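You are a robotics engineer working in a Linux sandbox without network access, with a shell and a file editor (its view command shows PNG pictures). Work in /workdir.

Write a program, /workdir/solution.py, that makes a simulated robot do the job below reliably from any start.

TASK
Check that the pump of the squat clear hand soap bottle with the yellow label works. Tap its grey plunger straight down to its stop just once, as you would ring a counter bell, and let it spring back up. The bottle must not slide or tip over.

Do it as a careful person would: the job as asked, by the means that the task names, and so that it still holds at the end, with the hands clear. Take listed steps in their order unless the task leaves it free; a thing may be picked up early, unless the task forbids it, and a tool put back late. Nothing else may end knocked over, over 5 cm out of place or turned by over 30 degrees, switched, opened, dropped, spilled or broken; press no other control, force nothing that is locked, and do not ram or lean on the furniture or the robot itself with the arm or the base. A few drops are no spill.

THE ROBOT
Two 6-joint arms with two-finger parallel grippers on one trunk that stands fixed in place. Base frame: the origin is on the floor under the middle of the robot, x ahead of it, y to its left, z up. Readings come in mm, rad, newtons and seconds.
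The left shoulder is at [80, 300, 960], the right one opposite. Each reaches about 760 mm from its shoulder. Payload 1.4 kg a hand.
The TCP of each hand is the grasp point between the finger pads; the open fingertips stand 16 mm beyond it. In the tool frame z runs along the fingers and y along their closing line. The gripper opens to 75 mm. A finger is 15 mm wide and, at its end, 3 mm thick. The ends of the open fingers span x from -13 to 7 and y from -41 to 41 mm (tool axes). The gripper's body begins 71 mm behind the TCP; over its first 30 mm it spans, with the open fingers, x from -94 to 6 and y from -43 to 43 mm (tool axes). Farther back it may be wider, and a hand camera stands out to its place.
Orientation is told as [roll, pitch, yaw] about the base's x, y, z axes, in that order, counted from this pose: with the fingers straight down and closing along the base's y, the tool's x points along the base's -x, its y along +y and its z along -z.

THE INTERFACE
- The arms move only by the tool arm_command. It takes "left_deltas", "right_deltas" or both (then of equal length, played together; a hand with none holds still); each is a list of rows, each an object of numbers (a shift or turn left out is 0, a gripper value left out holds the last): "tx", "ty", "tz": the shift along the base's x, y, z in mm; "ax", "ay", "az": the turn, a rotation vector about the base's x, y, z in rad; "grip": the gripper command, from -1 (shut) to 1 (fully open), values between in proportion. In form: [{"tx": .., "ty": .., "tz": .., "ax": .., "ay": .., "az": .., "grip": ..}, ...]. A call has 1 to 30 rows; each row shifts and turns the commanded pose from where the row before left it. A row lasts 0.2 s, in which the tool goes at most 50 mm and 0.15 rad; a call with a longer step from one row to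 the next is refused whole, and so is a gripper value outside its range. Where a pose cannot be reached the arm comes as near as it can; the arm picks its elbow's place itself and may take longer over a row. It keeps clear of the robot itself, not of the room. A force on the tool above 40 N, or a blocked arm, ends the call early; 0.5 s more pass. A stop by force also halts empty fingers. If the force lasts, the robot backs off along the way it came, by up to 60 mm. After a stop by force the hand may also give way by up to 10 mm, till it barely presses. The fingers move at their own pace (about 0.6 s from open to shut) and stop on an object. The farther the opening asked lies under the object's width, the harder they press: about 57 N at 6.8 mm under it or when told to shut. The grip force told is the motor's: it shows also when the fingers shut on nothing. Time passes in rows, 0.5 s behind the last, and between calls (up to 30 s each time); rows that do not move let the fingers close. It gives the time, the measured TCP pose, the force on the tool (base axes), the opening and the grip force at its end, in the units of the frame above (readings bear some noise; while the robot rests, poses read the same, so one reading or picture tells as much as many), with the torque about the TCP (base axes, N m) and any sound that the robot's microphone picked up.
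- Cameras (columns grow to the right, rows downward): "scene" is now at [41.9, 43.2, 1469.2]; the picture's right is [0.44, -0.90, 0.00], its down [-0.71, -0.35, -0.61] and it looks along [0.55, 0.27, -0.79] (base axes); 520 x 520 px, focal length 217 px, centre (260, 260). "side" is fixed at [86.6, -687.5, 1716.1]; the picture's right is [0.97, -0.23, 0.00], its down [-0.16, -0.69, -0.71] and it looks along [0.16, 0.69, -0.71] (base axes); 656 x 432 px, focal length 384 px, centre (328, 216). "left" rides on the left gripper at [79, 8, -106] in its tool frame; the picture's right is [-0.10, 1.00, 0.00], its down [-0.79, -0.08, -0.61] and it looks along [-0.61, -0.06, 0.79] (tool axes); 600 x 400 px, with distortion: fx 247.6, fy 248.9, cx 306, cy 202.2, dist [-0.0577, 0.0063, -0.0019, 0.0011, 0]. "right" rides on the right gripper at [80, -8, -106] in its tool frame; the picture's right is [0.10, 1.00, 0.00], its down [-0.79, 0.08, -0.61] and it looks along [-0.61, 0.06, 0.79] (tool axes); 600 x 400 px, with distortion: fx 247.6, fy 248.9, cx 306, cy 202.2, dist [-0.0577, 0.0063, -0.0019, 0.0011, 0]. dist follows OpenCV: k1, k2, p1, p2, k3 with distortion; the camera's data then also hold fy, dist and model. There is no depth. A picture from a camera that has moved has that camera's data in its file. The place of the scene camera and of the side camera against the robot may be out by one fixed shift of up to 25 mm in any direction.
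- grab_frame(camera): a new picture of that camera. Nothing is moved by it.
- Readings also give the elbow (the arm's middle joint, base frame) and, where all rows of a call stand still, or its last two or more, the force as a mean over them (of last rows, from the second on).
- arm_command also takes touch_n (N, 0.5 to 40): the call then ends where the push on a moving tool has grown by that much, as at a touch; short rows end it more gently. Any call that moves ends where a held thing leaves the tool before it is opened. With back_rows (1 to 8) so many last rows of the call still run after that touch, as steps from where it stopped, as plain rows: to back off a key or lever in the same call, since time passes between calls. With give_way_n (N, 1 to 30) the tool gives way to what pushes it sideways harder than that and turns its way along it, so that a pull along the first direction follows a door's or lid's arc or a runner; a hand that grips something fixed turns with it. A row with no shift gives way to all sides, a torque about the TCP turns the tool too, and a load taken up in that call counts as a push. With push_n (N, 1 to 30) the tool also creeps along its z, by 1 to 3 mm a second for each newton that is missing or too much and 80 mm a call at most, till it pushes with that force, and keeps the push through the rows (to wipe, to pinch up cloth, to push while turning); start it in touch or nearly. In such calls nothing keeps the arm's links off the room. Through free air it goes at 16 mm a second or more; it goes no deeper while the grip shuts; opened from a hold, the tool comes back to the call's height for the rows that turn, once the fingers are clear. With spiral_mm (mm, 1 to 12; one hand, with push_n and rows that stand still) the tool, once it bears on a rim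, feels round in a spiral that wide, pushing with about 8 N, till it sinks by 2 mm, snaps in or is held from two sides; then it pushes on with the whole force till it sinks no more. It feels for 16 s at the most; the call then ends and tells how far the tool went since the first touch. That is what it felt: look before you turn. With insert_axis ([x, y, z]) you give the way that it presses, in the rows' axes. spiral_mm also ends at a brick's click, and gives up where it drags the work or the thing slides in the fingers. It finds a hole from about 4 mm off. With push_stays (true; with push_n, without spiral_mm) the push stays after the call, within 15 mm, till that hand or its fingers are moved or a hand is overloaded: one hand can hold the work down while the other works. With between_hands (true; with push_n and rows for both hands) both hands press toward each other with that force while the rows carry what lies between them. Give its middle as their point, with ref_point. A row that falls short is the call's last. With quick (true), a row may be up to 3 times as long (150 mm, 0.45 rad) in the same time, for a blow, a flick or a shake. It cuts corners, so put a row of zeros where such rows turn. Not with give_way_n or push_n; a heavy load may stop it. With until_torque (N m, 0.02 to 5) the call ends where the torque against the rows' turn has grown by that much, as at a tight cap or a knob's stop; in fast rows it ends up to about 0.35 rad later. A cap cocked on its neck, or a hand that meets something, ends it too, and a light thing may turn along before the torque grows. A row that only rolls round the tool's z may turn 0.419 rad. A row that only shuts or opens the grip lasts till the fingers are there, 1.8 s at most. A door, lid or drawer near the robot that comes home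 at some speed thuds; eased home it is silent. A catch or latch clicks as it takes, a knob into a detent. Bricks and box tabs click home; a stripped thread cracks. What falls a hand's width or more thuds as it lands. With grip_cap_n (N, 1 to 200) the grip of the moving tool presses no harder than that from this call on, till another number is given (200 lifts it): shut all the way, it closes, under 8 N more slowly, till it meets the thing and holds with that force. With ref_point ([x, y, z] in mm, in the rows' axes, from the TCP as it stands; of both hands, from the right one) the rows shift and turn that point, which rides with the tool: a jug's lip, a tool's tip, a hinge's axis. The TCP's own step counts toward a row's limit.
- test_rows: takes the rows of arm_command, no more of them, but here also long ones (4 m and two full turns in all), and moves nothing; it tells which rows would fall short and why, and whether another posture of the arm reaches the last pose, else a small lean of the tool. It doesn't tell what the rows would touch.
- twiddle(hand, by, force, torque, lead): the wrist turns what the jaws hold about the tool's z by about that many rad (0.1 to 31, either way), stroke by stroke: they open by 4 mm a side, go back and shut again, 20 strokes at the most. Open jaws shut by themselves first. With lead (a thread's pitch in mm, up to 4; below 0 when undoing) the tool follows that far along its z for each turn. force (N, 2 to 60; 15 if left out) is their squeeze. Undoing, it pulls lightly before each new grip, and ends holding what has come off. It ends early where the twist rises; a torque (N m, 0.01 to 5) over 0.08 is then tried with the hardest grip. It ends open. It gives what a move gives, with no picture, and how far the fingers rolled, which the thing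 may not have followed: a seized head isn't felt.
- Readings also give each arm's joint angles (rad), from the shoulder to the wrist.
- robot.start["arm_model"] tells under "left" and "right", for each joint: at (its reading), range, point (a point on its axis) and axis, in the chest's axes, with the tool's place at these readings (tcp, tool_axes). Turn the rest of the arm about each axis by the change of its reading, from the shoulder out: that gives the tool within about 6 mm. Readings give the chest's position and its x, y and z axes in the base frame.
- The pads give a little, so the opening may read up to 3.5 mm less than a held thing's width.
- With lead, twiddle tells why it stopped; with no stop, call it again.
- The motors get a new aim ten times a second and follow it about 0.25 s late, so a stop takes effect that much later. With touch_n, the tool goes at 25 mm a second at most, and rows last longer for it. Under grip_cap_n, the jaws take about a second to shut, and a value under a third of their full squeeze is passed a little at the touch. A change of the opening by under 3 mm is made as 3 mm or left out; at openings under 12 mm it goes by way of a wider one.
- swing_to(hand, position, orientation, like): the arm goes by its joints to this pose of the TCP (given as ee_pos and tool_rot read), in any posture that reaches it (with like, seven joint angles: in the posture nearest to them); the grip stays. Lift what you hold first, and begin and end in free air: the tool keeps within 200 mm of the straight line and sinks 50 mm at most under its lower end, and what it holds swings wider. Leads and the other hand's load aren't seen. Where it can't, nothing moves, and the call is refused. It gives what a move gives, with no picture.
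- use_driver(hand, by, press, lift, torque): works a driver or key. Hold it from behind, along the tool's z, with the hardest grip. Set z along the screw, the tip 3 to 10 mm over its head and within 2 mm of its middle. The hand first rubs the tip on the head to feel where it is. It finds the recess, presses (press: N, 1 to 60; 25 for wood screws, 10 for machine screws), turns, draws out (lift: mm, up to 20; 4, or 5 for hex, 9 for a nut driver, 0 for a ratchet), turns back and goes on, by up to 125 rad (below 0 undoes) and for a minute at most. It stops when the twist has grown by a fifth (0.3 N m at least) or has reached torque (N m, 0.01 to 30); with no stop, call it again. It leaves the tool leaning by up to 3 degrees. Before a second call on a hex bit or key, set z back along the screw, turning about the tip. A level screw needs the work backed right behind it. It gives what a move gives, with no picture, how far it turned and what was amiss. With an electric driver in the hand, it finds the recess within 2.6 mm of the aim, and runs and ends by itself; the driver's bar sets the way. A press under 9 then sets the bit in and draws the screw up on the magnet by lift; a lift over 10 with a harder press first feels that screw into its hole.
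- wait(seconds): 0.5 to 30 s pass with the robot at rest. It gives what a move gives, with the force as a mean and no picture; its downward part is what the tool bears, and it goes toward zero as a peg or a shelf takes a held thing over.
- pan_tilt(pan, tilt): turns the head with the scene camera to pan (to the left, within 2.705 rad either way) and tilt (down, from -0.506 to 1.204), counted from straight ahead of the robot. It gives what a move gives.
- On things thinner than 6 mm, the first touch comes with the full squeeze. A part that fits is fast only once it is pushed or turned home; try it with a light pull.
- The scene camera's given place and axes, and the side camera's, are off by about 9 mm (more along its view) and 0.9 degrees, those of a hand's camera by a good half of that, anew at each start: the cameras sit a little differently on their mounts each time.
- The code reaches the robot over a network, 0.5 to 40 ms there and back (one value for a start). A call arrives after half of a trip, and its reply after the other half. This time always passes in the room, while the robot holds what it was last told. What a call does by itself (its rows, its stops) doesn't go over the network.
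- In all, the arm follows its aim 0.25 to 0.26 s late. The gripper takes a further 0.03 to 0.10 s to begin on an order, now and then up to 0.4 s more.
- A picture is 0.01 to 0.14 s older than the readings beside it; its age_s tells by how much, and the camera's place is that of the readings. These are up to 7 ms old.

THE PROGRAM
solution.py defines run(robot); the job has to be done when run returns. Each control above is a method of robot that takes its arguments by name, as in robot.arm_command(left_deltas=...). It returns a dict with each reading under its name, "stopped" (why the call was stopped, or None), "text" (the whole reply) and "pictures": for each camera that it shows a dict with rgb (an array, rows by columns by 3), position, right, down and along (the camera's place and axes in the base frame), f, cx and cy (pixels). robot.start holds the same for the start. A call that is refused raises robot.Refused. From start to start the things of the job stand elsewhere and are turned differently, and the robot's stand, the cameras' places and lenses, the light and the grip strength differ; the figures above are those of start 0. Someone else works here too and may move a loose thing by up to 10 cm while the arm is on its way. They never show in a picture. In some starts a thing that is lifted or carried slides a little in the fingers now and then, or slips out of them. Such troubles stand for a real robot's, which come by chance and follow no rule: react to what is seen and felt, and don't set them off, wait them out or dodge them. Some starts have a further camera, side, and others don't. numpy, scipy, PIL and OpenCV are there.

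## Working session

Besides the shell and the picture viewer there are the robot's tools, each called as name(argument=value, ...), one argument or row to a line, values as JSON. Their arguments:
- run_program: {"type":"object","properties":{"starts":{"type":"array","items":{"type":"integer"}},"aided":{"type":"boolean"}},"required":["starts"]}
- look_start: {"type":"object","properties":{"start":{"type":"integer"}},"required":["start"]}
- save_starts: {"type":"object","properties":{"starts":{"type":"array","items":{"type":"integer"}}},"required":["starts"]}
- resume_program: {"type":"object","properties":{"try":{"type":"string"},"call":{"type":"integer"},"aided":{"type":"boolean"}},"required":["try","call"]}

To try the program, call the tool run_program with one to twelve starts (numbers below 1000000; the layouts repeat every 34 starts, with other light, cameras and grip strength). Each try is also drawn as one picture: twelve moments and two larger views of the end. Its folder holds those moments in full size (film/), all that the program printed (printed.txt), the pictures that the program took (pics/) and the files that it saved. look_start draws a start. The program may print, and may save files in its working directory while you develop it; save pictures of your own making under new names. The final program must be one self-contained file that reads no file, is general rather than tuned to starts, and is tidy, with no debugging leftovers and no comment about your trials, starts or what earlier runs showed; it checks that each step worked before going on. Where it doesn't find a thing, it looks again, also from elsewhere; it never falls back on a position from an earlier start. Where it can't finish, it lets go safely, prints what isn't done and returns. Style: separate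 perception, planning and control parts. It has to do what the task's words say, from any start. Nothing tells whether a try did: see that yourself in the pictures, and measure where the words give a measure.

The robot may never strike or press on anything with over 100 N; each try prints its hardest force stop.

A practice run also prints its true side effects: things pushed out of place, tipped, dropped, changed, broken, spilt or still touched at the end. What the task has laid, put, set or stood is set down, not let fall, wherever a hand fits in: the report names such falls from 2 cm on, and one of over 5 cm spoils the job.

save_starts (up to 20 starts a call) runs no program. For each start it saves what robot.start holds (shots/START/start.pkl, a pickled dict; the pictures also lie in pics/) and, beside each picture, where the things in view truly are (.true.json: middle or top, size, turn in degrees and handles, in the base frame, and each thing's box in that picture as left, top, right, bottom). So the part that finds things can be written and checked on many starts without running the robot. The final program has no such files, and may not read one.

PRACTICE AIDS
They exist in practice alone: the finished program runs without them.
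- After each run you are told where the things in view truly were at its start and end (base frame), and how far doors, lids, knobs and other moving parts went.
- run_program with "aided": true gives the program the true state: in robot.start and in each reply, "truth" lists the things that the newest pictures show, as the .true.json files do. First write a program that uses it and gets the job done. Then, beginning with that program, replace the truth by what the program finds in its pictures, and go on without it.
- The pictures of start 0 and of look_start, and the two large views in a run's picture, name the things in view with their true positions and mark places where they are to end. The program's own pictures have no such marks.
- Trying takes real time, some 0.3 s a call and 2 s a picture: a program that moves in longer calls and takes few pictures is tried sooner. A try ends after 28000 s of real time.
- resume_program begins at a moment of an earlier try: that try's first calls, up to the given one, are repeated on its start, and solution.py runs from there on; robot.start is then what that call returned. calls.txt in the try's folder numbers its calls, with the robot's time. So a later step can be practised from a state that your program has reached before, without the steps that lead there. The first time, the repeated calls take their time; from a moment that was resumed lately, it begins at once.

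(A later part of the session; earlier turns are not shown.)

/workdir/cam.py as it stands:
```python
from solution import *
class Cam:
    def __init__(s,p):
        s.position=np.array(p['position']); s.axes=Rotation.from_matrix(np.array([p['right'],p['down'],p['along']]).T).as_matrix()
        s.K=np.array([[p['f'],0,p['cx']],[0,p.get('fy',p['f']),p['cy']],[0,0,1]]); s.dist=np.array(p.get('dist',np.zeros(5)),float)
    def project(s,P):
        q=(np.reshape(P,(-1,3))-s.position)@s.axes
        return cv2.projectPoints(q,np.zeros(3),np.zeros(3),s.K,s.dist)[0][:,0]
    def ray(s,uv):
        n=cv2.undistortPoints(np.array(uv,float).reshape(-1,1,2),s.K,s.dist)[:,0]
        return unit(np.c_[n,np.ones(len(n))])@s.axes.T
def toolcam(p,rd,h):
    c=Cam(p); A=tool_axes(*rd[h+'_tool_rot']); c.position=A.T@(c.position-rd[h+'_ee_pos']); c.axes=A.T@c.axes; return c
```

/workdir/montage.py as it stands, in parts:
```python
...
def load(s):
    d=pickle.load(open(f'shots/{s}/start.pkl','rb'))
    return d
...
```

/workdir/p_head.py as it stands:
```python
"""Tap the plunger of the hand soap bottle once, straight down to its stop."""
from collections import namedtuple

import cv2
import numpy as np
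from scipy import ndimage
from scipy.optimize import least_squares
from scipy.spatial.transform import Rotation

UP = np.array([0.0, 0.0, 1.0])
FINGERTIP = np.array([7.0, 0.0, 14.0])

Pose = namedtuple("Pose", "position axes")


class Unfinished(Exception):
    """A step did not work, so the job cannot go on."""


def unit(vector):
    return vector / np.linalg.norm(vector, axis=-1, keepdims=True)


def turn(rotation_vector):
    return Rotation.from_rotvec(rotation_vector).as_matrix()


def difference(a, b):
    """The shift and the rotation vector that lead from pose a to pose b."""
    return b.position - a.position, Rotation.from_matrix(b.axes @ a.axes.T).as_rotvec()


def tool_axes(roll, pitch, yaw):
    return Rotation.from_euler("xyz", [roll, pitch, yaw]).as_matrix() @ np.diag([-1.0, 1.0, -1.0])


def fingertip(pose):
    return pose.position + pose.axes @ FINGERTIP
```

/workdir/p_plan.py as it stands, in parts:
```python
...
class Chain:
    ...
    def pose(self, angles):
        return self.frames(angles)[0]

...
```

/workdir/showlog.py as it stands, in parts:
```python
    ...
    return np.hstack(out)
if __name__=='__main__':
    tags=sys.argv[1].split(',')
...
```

View /workdir/view/a.png

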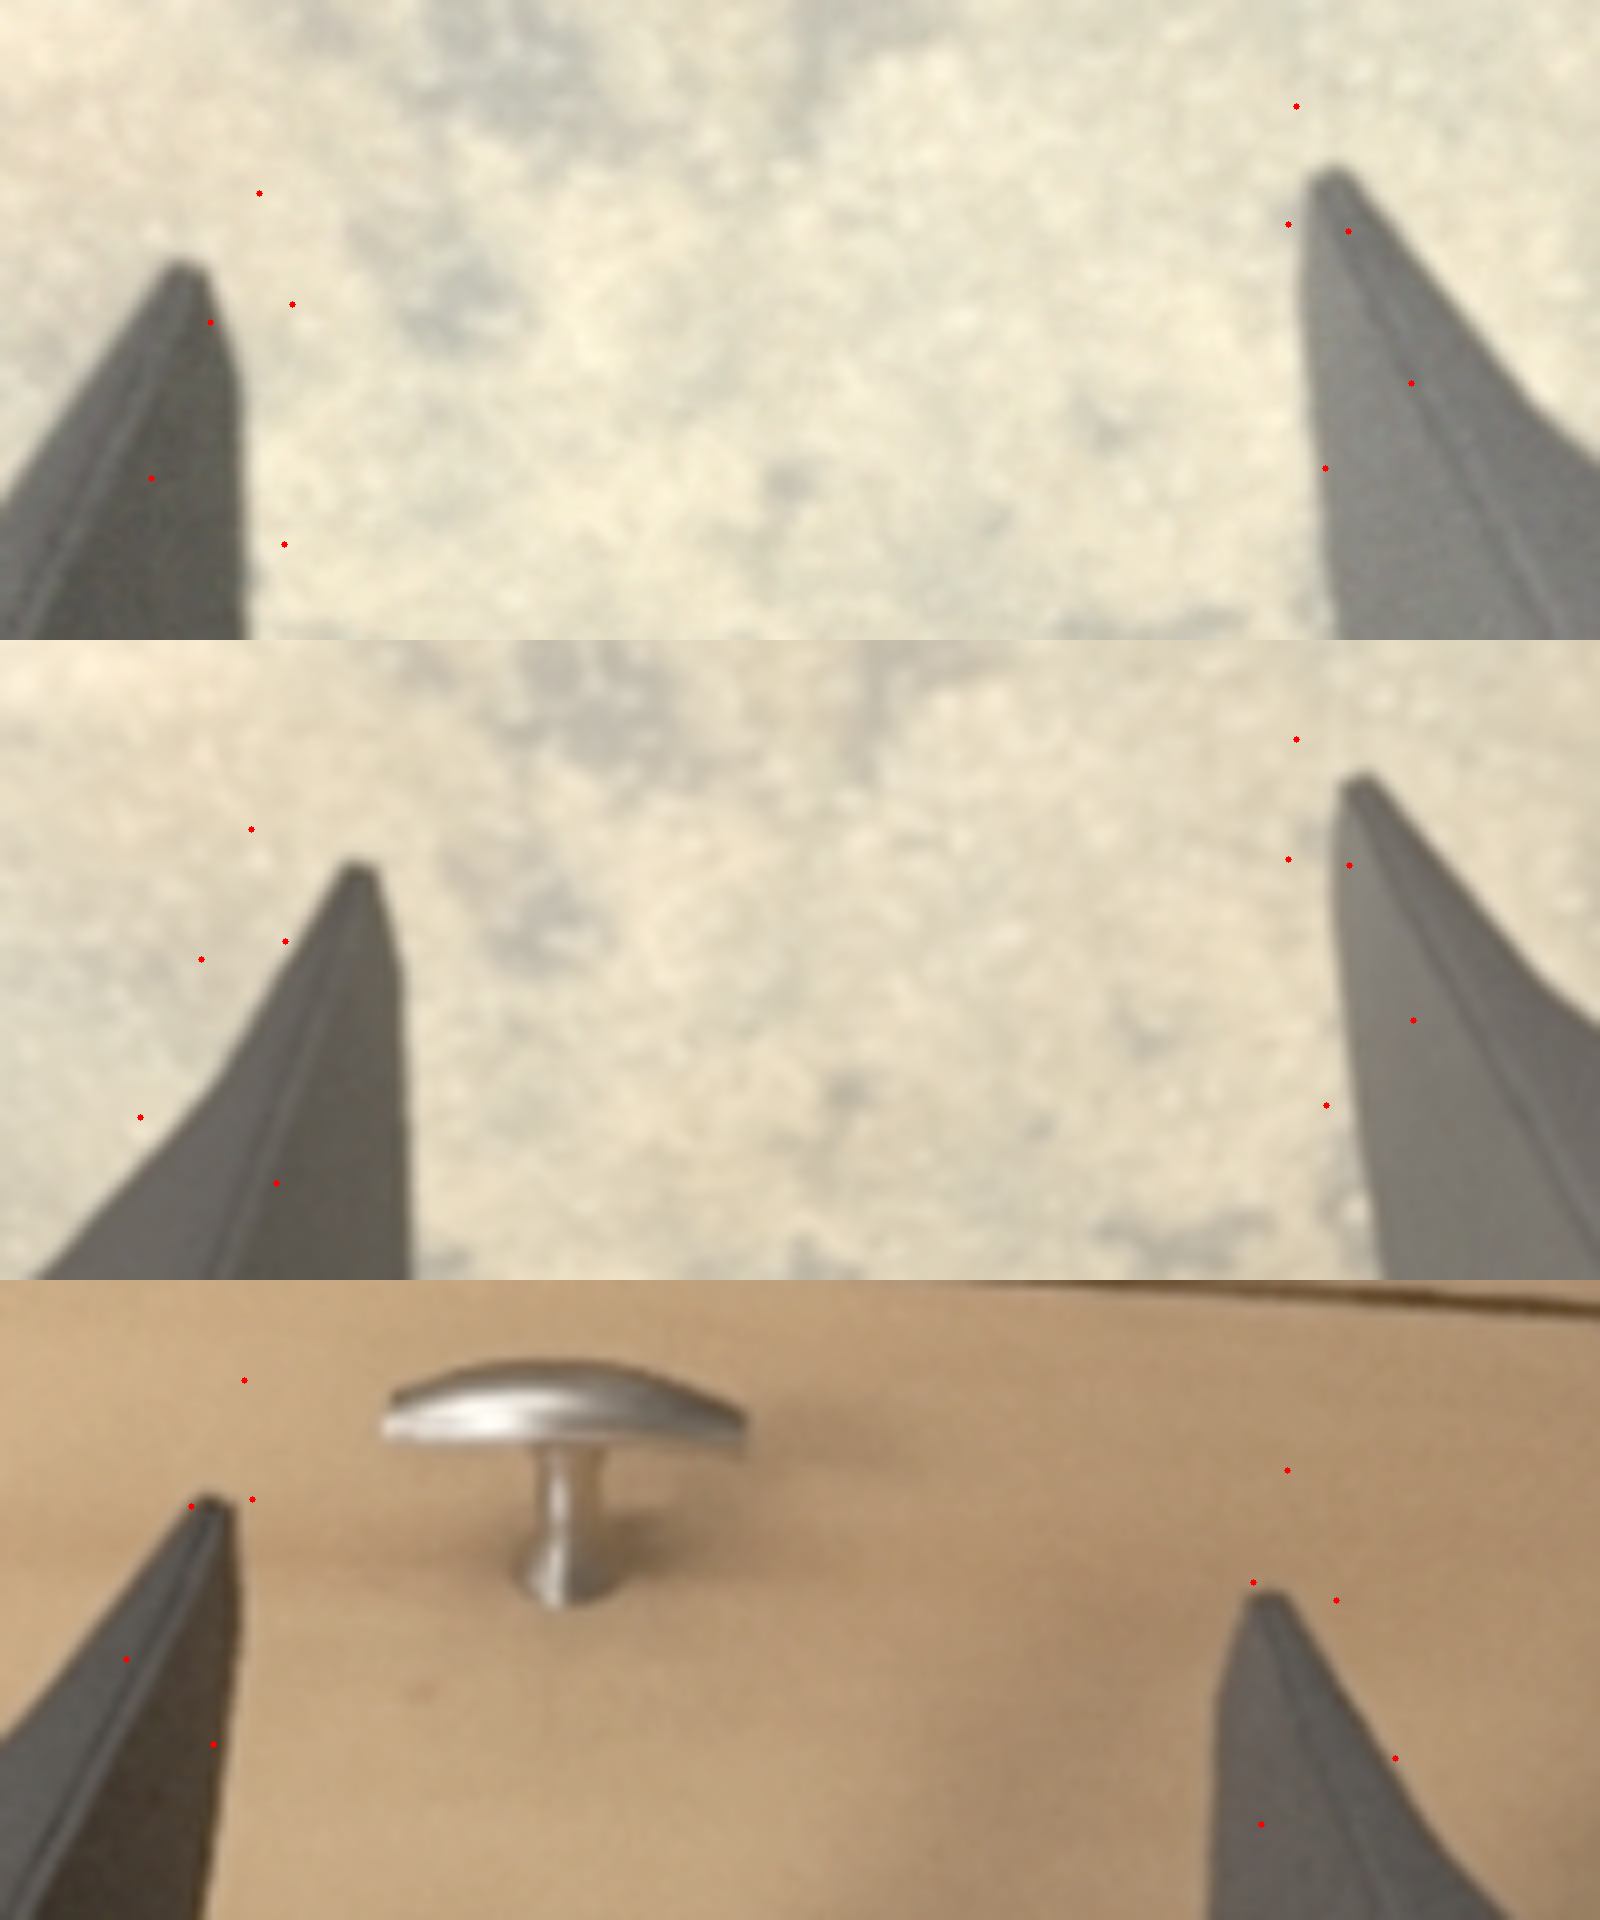

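```bash
cd /workdir; cat > fingfit.py <<'E'
import pickle,sys,cv2,numpy as np
from cam import *
np.set_printoptions(suppress=True,precision=2,linewidth=200)
def proj(c,q):
    x,y=q[...,0]/q[...,2],q[...,1]/q[...,2]; k1,k2,p1,p2,k3=c.dist; r=x*x+y*y; g=1+r*(k1+r*(k2+r*k3))
    return np.stack([c.K[0,0]*(x*g+2*p1*x*y+p2*(r+2*x*x))+c.K[0,2],c.K[1,1]*(y*g+p1*(r+2*y*y)+2*p2*x*y)+c.K[1,2]],-1)
def samp(im,uv): return ndimage.map_coordinates(im,[uv[...,1],uv[...,0]],order=1,mode='nearest')
def outline(sh):
    xt,xe,xb,yo,yb=sh
    P=np.array([[xb,37.5,-8],[xe,37.5,16],[xt,37.5,16],[xt,yo,16],[xt+1.2,yb,-8]]); pts=[];tan=[]
    for a,b,n in zip(P,P[1:],(8,4,2,10)):
        for t in (np.arange(n)+.5)/n: pts.append(a+t*(b-a)); tan.append(unit(b-a))
    pts,tan=np.array(pts),np.array(tan); m=np.array([1,-1,1])
    return np.r_[pts,pts*m],np.r_[tan,-tan*m]
def setup(c,sh):
    P,T=outline(sh); q=(P-c.position)@c.axes; t=unit(proj(c,q+0.1*T@c.axes)-proj(c,q)); return q,np.c_[t[:,1],-t[:,0]]
def grid(*ax): return np.stack(np.meshgrid(*ax,indexing='ij'),-1).reshape(-1,len(ax))
def fit(c,g,sh):
    q,n=setup(c,sh); best=np.zeros(3)
    for st,k,w in ((1,14,1.5),(.25,5,1)):
        G=best+grid(*[np.arange(-k,k+1)*st]*3)*[1,1,2]; uv=proj(c,q+G[:,None]); o,i=samp(g,uv+w*n),samp(g,uv-w*n); s=((o-i)/(o+i+10)).mean(1); best=G[s.argmax()]
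    return best,s.max()
D=[]
for s in range(20):
    st=pickle.load(open(f'shots/{s}/start.pkl','rb'))
    for h in('left','right'):
        p=st['pictures'][h]; D.append((s,h,toolcam(p,st,h),cv2.GaussianBlur(p['rgb'].astype(np.float32).mean(2),(0,0),0.6)))
sh=np.array([2.5,-8,-17,40,45.])
for it in range(4):
    R=[fit(c,g,sh) for _,_,c,g in D]; off=np.array([r[0] for r in R]); sc=np.array([r[1] for r in R])
    obs=[]
    for (s,h,c,g),o in zip(D,off):
        q,n=setup(c,sh); uv=proj(c,q+o); t=np.arange(-5,5.1,.25); pr=samp(g,uv[:,None]+t[None,:,None]*n[:,None]); d=np.gradient(pr,axis=1); k=d.argmax(1); obs.append((uv+t[k][:,None]*n,n))
    good=np.where(sc>0.08)[0]
    def res(x):
        r=[]
        for j,i in enumerate(good):
            c=D[i][2]; P,_=outline(x[:5]); o=x[5+3*j:8+3*j]; r.append(((proj(c,(P-c.position)@c.axes+o)-obs[i][0])*obs[i][1]).sum(1)); r.append(o/[15,15,30])
        return np.concatenate(r)
    x=least_squares(res,np.r_[sh,off[good].ravel()],loss='soft_l1',f_scale=0.5,max_nfev=15).x; sh=x[:5]; o=x[5:].reshape(-1,3)
    print(sh,len(good),'mean',o.mean(0),'sd',o.std(0),'medres',np.median(np.abs(res(x))))
print(np.c_[off,sc][::2].T); print(np.c_[off,sc][1::2].T)
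out=[]
for (s,h,c,g),o in list(zip(D,off)):
    im=cv2.cvtColor(cv2.resize(np.uint8(255*(g[150:230,205:405]/g[150:230,205:405].max())**.7),None,fx=2,fy=2),cv2.COLOR_GRAY2BGR)
    for u in proj(c,setup(c,sh)[0]+o): cv2.circle(im,tuple(np.int32(np.round((u-[205,150]+.5)*2-.5))),1,(0,0,255),-1)
    out.append(im)
cv2.imwrite('view/a.png',np.vstack([np.hstack(out[i:i+4]) for i in range(0,40,4)]))
E
time python3 fingfit.py
```

```text
[  5.34  -5.79 -23.2   40.29  43.46] 40 mean [-0.44 -0.12  0.63] sd [2.64 3.22 6.07] medres 0.19969484498134435
[  5.42  -6.33 -25.26  40.26  43.48] 40 mean [-0.44 -0.12  0.66] sd [2.66 3.21 6.12] medres 0.1935139405152549
[  5.37  -6.4  -25.17  40.28  43.5 ] 40 mean [-0.45 -0.12  0.62] sd [2.66 3.22 6.11] medres 0.18433288177453636
[  5.4   -6.4  -25.17  40.25  43.48] 40 mean [-0.44 -0.12  0.61] sd [2.67 3.21 6.11] medres 0.1834068885206676
[[ -1.     0.75  -1.5    6.5   -4.     1.75  -1.75  -1.75   0.5   -1.75   1.75   0.25   0.75  -0.5    0.75  -1.75  -0.5   -2.75  -1.25   1.75]
 [ -0.25  -1.     0.75   0.5   -1.    -3.     4.75   0.25  -2.25  -0.5    4.75   1.     5.75   2.    -1.75  -3.75   4.25  -3.25  -7.    -3.25]
 [  4.5    6.     0.5   11.     6.    -1.5  -10.5    2.5   -3.    12.5   -2.     0.   -10.5    4.    -1.    -8.5   -2.    -1.    -9.     5.  ]
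 [  0.29   0.28   0.25   0.29   0.24   0.25   0.24   0.3    0.28   0.22   0.24   0.29   0.31   0.24   0.27   0.34   0.26   0.19   0.26   0.3 ]]
[[ -2.75   4.25  -2.     0.5   -0.25  -3.25   3.    -5.25  -8.25   2.75   0.     0.25  -3.25   3.    -4.25   1.25   0.75  -1.    -0.5   -0.5 ]
 [  1.75   0.75   7.     1.75  -0.75  -0.25   2.     5.25   1.5   -2.    -2.    -6.75   1.25  -0.25   1.25   0.     7.    -1.25   3.    -1.5 ]
 [  0.     1.5    3.    -6.5   -2.5    3.5  -13.    -4.     4.     0.5   13.     5.    -4.5    3.5   -2.     0.     2.5    5.   -12.     0.  ]
 [  0.29   0.25   0.28   0.28   0.22   0.23   0.26   0.22   0.21   0.22   0.25   0.21   0.27   0.26   0.21   0.3    0.27   0.21   0.24   0.24]]
real	1m0.587s
user	1m3.023s
sys	0m1.343s
```

View /workdir/view/a.png

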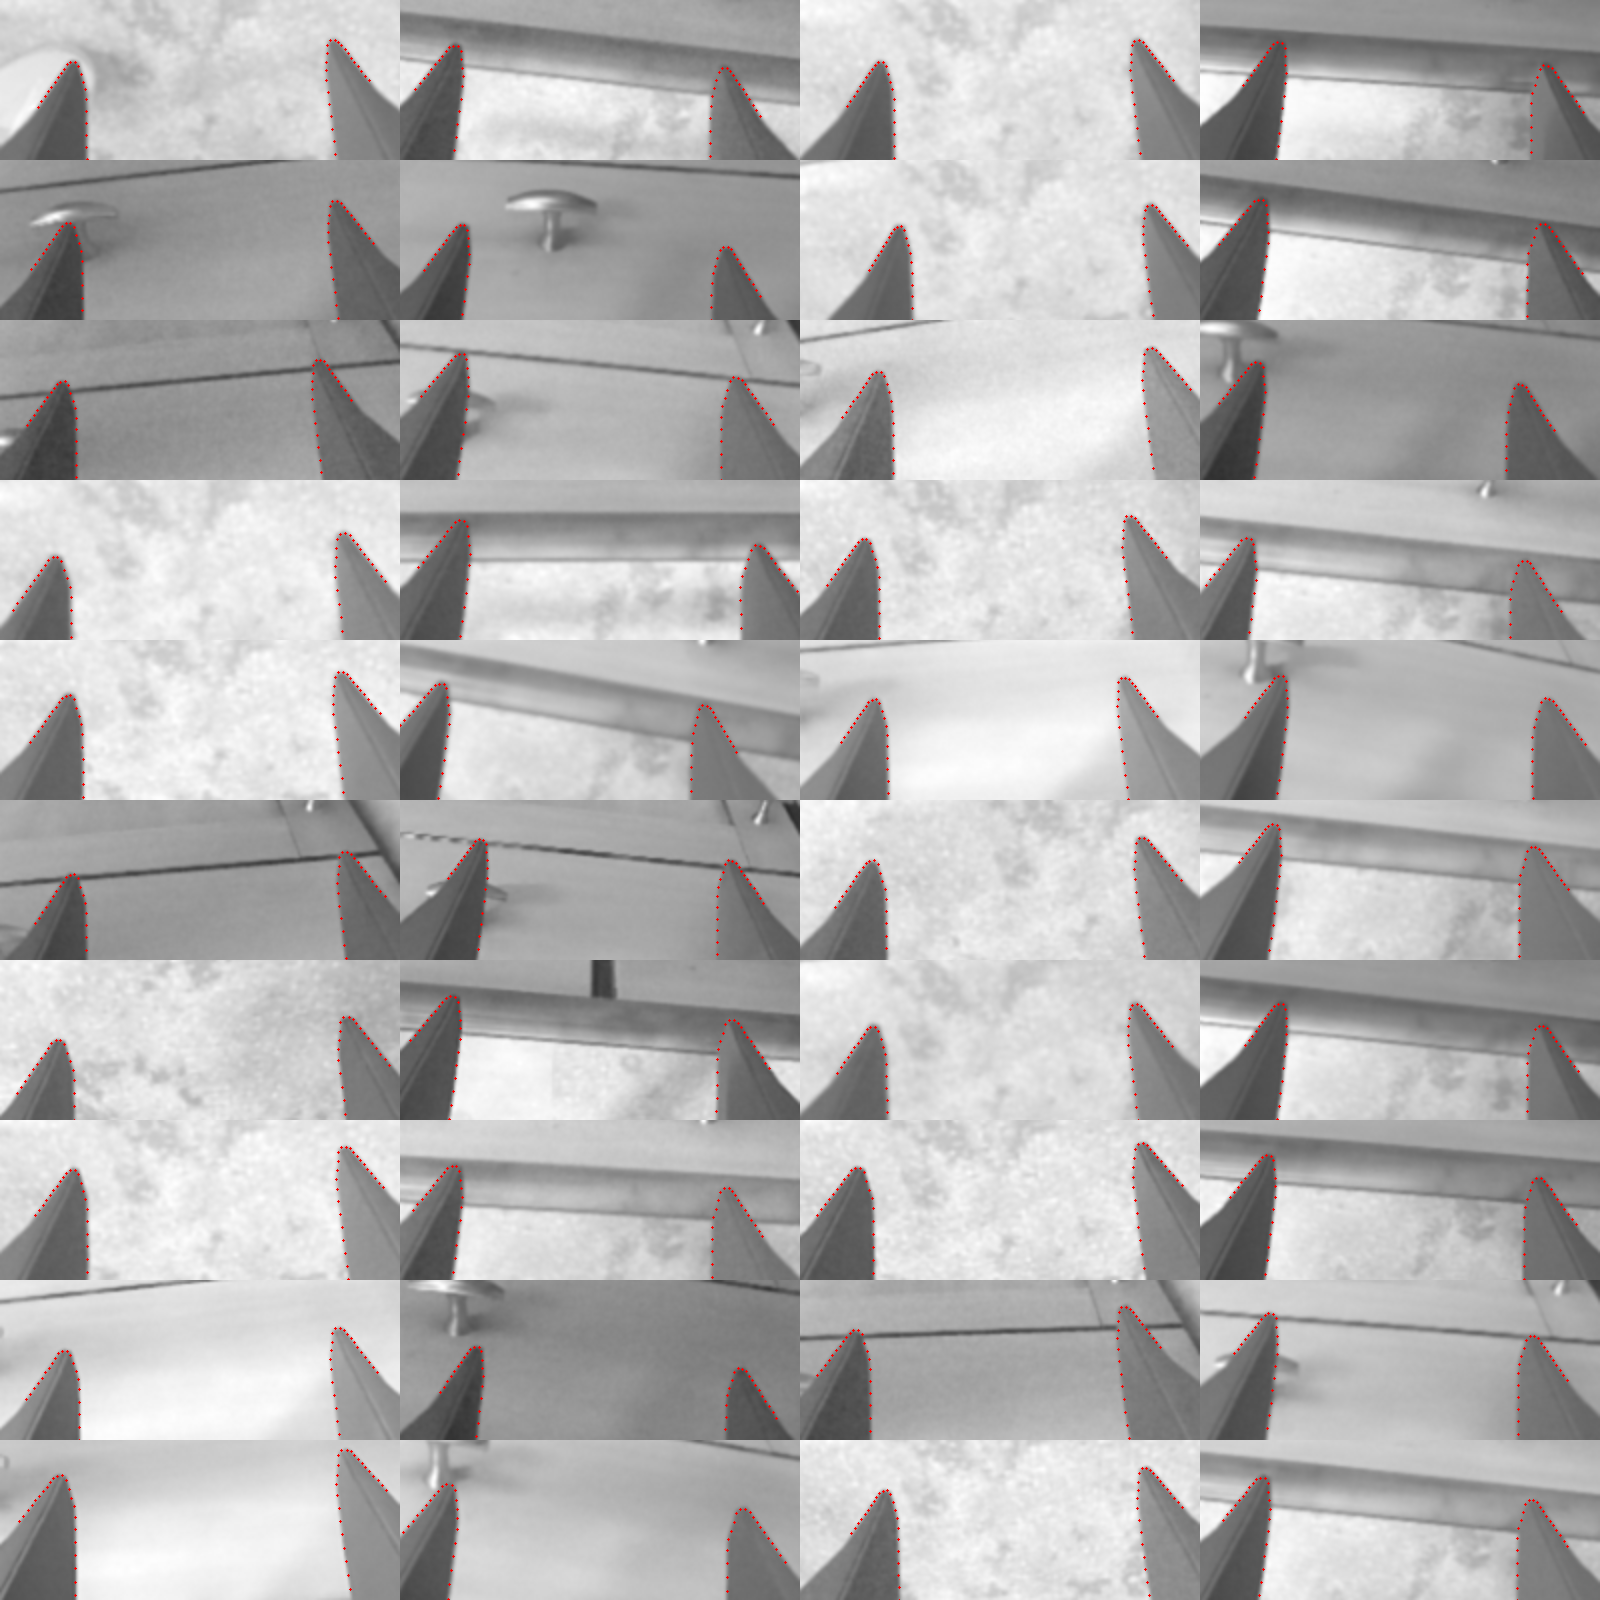

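```bash
cd /workdir; sed -i 's/FINGERTIP = np.array(\[7.0, 0.0, 14.0\])/FINGERTIP = np.array([5.4, 0.0, 16.0])/' p_head.py
cat > p_see.py <<'E'

# -------------------------------------------------------------- perception

# The end of an open finger as its hand camera sees it, in tool axes.
FINGER_OUTLINE = np.array([[-25.2, 37.5, -8.0], [-6.4, 37.5, 16.0], [5.4, 37.5, 16.0],
                           [5.4, 40.3, 16.0], [6.6, 43.5, -8.0]])
# The pump as a turned shape: radius and depth under its top, for head, stem, neck and collar.
PUMP_PROFILE = np.array([[11.5, 0.0], [11.5, 10.0], [3.4, 10.0], [3.4, 32.0], [7.3, 32.0], [8.5, 40.0],
                         [14.5, 44.0], [14.8, 61.0]])
PUMP_TILT_DOUBT = np.radians(3.0)

Sighting = namedtuple("Sighting", "top axes quality")


def grid(*axes):
    return np.stack(np.meshgrid(*axes, indexing="ij"), axis=-1).reshape(-1, len(axes))


def sample(image, pixels):
    return ndimage.map_coordinates(image, [pixels[..., 1], pixels[..., 0]], order=1, mode="nearest")


class View:
    """A picture and the camera that took it."""

    def __init__(self, picture):
        self.rgb = np.asarray(picture["rgb"], np.float32)
        self.position = np.array(picture["position"], float)
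        self.axes = Rotation.from_matrix(np.array([picture[k] for k in ("right", "down", "along")]).T).as_matrix()
        self.focal = np.array([picture["f"], picture.get("fy", picture["f"])])
        self.centre = np.array([picture["cx"], picture["cy"]])
        self.distortion = picture.get("dist", np.zeros(5))

    def local(self, points):
        return (points - self.position) @ self.axes

    def pixels(self, local):
        """Where points, given in the camera's axes, show in the picture."""
        k1, k2, p1, p2, k3 = self.distortion
        x, y = np.moveaxis(np.clip(local[..., :2] / np.maximum(local[..., 2:], 1.0), -2.0, 2.0), -1, 0)
        square = x * x + y * y
        gain = 1 + square * (k1 + square * (k2 + square * k3))
        bent = np.stack([x * gain + 2 * p1 * x * y + p2 * (square + 2 * x * x),
                         y * gain + 2 * p2 * x * y + p1 * (square + 2 * y * y)], axis=-1)
        return bent * self.focal + self.centre

    def project(self, points):
        return self.pixels(self.local(points))

    def holds(self, pixels, margin=2):
        return np.all((pixels >= margin) & (pixels < np.array(self.rgb.shape[1::-1]) - 1 - margin), axis=-1)

    def tones(self, blur):
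        """Brightness and two colour differences, on a log scale so that the light's strength drops out."""
        mix = np.array([[1 / 3, 1 / 3, 1 / 3], [1.0, 0.0, -1.0], [-0.5, 1.0, -0.5]], np.float32)
        return np.log(cv2.GaussianBlur(self.rgb, (0, 0), blur) + 10.0) @ mix.T


def find_fingertip(views, pose):
    """The shut fingers' tip in the hand camera's axes, or None.

    The views all show the open fingers, the last one at the given pose.
    """
    view = views[-1]
    grey = cv2.GaussianBlur(np.mean([v.rgb.mean(axis=2) for v in views], axis=0), (0, 0), 0.6)
    points, tangents = [], []
    for side in (1, -1):
        corners = FINGER_OUTLINE * [1, side, 1]
        for a, b, count in zip(corners, corners[1:], (8, 4, 2, 10)):
            points += [a + (b - a) * (i + 0.5) / count for i in range(count)]
            tangents += [side * unit(b - a)] * count
    points = view.local(pose.position + np.array(points) @ pose.axes.T)
    along = view.pixels(points + np.array(tangents) @ pose.axes.T @ view.axes) - view.pixels(points)
    outward = unit(along[:, ::-1] * [1, -1])
    shift = np.zeros(3)
    for step, count, width in ((1.2, 12, 1.5), (0.25, 6, 1.0)):
        shifts = shift + grid(*[np.arange(-count, count + 1) * step] * 3) * [1, 1, 2]
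        pixels = view.pixels(points + shifts[:, None])
        outside, inside = sample(grey, pixels + width * outward), sample(grey, pixels - width * outward)
        contrast = (outside - inside) / (outside + inside + 10.0)
        best = contrast.mean(axis=1).argmax()
        shift = shifts[best]
    if np.mean(contrast[best] > 0.04) < 0.8:
        return None
    return view.local(fingertip(pose)) + shift


def is_in_pump(points, profile):
    radius = np.interp(-points[..., 2], profile[:, 1] + 1e-6 * np.arange(len(profile)), profile[:, 0], 0.0, 0.0)
    return np.linalg.norm(points[..., :2], axis=-1) < radius


def pump_outline(eye, profile=PUMP_PROFILE):
    """Points of the pump's outline and their outward normals, seen from eye; the origin is the top's middle."""
    towards, distance = np.arctan2(eye[1], eye[0]), np.linalg.norm(eye[:2])
    rings = []
    for (r0, d0), (r1, d1) in zip(profile, profile[1:]):
        if d1 > d0:
            slope = (r1 - r0) / (d1 - d0)
            cosine = (r0 - slope * (d0 + eye[2])) / distance
            if abs(cosine) < 1:
                count = int(np.hypot(r1 - r0, d1 - d0) / 1.5)
                rings += [(r0 + (r1 - r0) * part, d0 + (d1 - d0) * part, side * np.arccos(cosine), slope, 0, -1)
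                          for part in (np.arange(count) + 0.5) / count for side in (1, -1)]
    for radius, depth in profile:
        rings += [(radius, depth, angle, 0, 1, 0) for angle in np.linspace(0, 2 * np.pi, int(4 * radius), False)]
    radius, depth, angle, out, around, up = np.array(rings).T[..., None]
    radial = np.c_[np.cos(towards + angle), np.sin(towards + angle), 0 * angle]
    points = radius * radial - depth * UP
    rays = unit(points - eye)
    normals = unit(np.cross(out * radial + around * np.cross(UP, radial) + up * UP, rays))
    points, rays, normals = np.r_[points, points], np.r_[rays, rays], np.r_[normals, -normals]
    passing = (points + 0.3 * normals)[:, None] + np.arange(-30, 30, 0.5)[:, None] * rays[:, None]
    free = ~is_in_pump(passing, profile).any(axis=1)
    return points[free], normals[free]


def edge_maps(tones):
    """Per pixel, from 0 to 1: the edge's strength times the cosine and sine of twice its angle, and its level part."""
    gx, gy = (cv2.Sobel(tones, cv2.CV_32F, *order, scale=1 / 8) for order in ((1, 0), (0, 1)))
    xx, yy, xy = (np.sum(a * b, axis=2) for a, b in ((gx, gx), (gy, gy), (gx, gy)))
    return np.dstack([xx - yy, 2 * xy, yy]) / (xx + yy + 0.025 ** 2)[..., None]


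def pump_template(outline, normals, eye, lean):
    """Weights for the edge maps on a 1 mm grid: edges along the outline and no level ones inside it."""
    def flat(points):
        rays = points - eye
        seen = eye + rays * (eye[0] / np.linalg.norm(rays[:, :2], axis=1, keepdims=True))
        return np.c_[seen[:, 1] + lean * (seen[:, 2] + 30), -seen[:, 2]] + TEMPLATE_TOP

    template = np.zeros(TEMPLATE_SHAPE + (3,), np.float32)
    spots = flat(outline)
    x, y = unit(flat(outline + 0.1 * normals) - spots).T
    columns, rows = np.round(spots).astype(int).T
    np.add.at(template, (rows, columns), np.c_[x * x - y * y, 2 * x * y, 0 * x] / len(spots))
    walls = [(r, d) for (r, d0), (_, d1) in zip(PUMP_PROFILE[::2], PUMP_PROFILE[1::2])
             for d in np.arange(d0 + 3, d1 - 2.5)]
    inner = np.array([(np.sqrt(r * r - y * y), y, -d) for r, d in walls for y in np.arange(2 - r, r - 2)])
    columns, rows = np.round(flat(inner)).astype(int).T
    np.add.at(template[..., 2], (rows, columns), -0.5 / len(inner))
    return cv2.GaussianBlur(template, (0, 0), 0.6)


TEMPLATE_SHAPE, TEMPLATE_TOP = (100, 47), np.array([23, 18])


def pump_candidates(view, expected, radius, height_doubt):
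    """Likely places of the pump's top, best first, from the picture unrolled at a range of distances."""
    offset = expected - view.position
    middle, bearing = np.linalg.norm(offset[:2]), np.arctan2(offset[1], offset[0])
    found = []
    for distance in np.exp(np.arange(np.log(max(middle - radius, 80.0)), np.log(middle + radius), 0.05)):
        half = int(min(radius, distance))
        angles = bearing - np.arange(-half - TEMPLATE_TOP[0], half + TEMPLATE_TOP[0] + 1) / distance
        heights = expected[2] - np.arange(-height_doubt - TEMPLATE_TOP[1],
                                          height_doubt + TEMPLATE_SHAPE[0] - TEMPLATE_TOP[1])
        wall = np.stack(np.broadcast_arrays(view.position[0] + distance * np.cos(angles),
                                            view.position[1] + distance * np.sin(angles), heights[:, None]), axis=-1)
        pixels = view.project(wall).astype(np.float32)
        tones = view.tones(max(0.8, 0.6 * view.focal[0] / distance))
        edges = edge_maps(cv2.remap(tones, pixels, None, cv2.INTER_LINEAR))
        edges[~view.holds(pixels, 4)] = (0.0, 0.0, 0.2)
        eye = np.array([distance, 0.0, -offset[2]])
        outline = pump_outline(eye)
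        for lean in np.radians([-7.0, -3.5, 0.0, 3.5, 7.0]):
            scores = cv2.matchTemplate(edges, pump_template(*outline, eye, lean), cv2.TM_CCORR)
            _, score, _, (column, row) = cv2.minMaxLoc(scores)
            top = wall[row + TEMPLATE_TOP[1], column + TEMPLATE_TOP[0]]
            axes = turn(lean * unit((top - view.position) * [1, 1, 0]))
            found.append(Sighting(top + 30 * (axes[:, 2] - UP), axes, score))
    return sorted(found, key=lambda sighting: -sighting.quality)


def fit_pump(view, guess, profile=PUMP_PROFILE):
    """Draws the pump's outline onto the picture's edges; the quality is the share of it that lies on one."""
    tones = view.tones(0.7)
    top, axes = guess.top, guess.axes
    for reach in (4.0, 3.0, 2.0, 2.0):
        points, normals = pump_outline((view.position - top) @ axes, profile)
        pixels = view.project(top + points @ axes.T)
        across = unit(view.project(top + (points + 0.1 * normals) @ axes.T) - pixels)
        steps = np.arange(-reach - 1, reach + 1.1, 0.25)
        lines = pixels[:, None] + steps[:, None] * across[:, None]
        values = np.stack([sample(tones[..., i], lines) for i in range(3)], axis=-1)
        slopes = np.linalg.norm(values[:, 4:] - values[:, :-4], axis=-1)
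        peaks = (slopes[:, 1:-1] > slopes[:, 2:]) & (slopes[:, 1:-1] >= slopes[:, :-2]) & (slopes[:, 1:-1] > 0.02)
        steps = steps[3:-3]
        merit = peaks * np.sqrt(slopes[:, 1:-1]) * np.exp(-(steps / reach) ** 2)
        used = (merit.max(axis=1) > 0) & view.holds(pixels, 3)
        if used.sum() < 20:
            return Sighting(top, axes, 0.0)
        edges = pixels + steps[merit.argmax(axis=1), None] * across

        def misses(x):
            moved = view.project(x[:3] + points[used] @ turn([*x[3:], 0.0]).T)
            return np.r_[np.sum((moved - edges[used]) * across[used], axis=1), 0.5 * x[3:] / PUMP_TILT_DOUBT]

        start = np.r_[top, Rotation.from_matrix(axes).as_rotvec()[:2]]
        fit = least_squares(misses, start, loss="cauchy", f_scale=0.6, x_scale=[1, 1, 1, 0.02, 0.02], max_nfev=15)
        top, axes = fit.x[:3], turn([*fit.x[3:], 0.0])
    global LAST; LAST = (points[used], edges[used], across[used])
    return Sighting(top, axes, np.sum(np.abs(fit.fun[:-2]) < 0.6) / len(points))
E
cat p_head.py p_see.py p_plan.py p_ctrl.py > lib.py
cat > t1.py <<'E'
import pickle,sys,time,lib
from lib import *
np.set_printoptions(suppress=True,precision=1,linewidth=200)
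def draw(v,s,txt,prof=PUMP_PROFILE,k=3,w=55,up=25,dn=140):
    P,N=pump_outline((v.position-s.top)@s.axes,prof); uv=v.project(s.top+P@s.axes.T); c=np.int32(uv.mean(0))
    im=cv2.copyMakeBorder(v.rgb.astype(np.uint8)[:,:,::-1],200,200,200,200,0); o=c-[w,85]
    im=cv2.resize(im[o[1]+200:o[1]+370,o[0]+200:o[0]+200+2*w],None,fx=k,fy=k,interpolation=cv2.INTER_CUBIC)
    for u in uv: cv2.circle(im,tuple(np.int32(np.round((u-o+.5)*k-.5))),1,(0,0,255),-1)
    im=im[::-1,::-1].copy(); cv2.putText(im,txt,(3,15),0,.5,(0,255,255),1); return im
def sheet(out,n):
    while len(out)%n: out.append(out[0]*0)
    cv2.imwrite('view/a.png',np.vstack([np.hstack(out[i:i+n]) for i in range(0,len(out),n)]))
if __name__=='__main__':
  out=[]; keep=[]
  for s in range(10):
    st,log=pickle.load(open(f'runs/007_start{s}/log.pkl','rb')); top=np.array([t for t in st['truth'] if 'pump' in t['name']][0]['handles'][0])
    for tag,h,r,rd in log:
        if tag not in('look','hover','clear','after'): continue
        v=View(r['pictures'][h]); t0=time.time()
        c=pump_candidates(v,top,130 if tag=='look' else 45,40); t1=time.time(); f=fit_pump(v,c[0])
        far=[x for x in c if np.linalg.norm(v.project(x.top)-v.project(c[0].top))>12]
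        print(s,tag,'%.2f %.2f q %.2f'%(c[0].quality,far[0].quality if far else 0,f.quality),c[0].top-top,f.top-top,np.degrees(Rotation.from_matrix(f.axes).as_rotvec()),'%.1f %.1f'%(t1-t0,time.time()-t1))
        keep.append((v,f))
        if tag in('look','hover') and s<6: out.append(draw(v,f,f'{s} {tag}'))
  sheet(out,6); pickle.dump(keep,open('fits.pkl','wb'))
E
python3 t1.py
```

```text
Traceback (most recent call last):
  File "/workdir/t1.py", line 20, in <module>
    c=pump_candidates(v,top,130 if tag=='look' else 45,40); t1=time.time(); f=fit_pump(v,c[0])
  File "/workdir/lib.py", line 206, in pump_candidates
    scores = cv2.matchTemplate(edges, pump_template(*outline, eye, lean), cv2.TM_CCORR)
                                      ~~~~~~~~~~~~~^^^^^^^^^^^^^^^^^^^^^
  File "/workdir/lib.py", line 175, in pump_template
    np.add.at(template, (rows, columns), np.c_[x * x - y * y, 2 * x * y, 0 * x] / len(spots))
    ~~~~~~~~~^^^^^^^^^^^^^^^^^^^^^^^^^^^^^^^^^^^^^^^^^^^^^^^^^^^^^^^^^^^^^^^^^^^^^^^^^^^^^^^^
IndexError: index 104 is out of bounds for axis 0 with size 100
```

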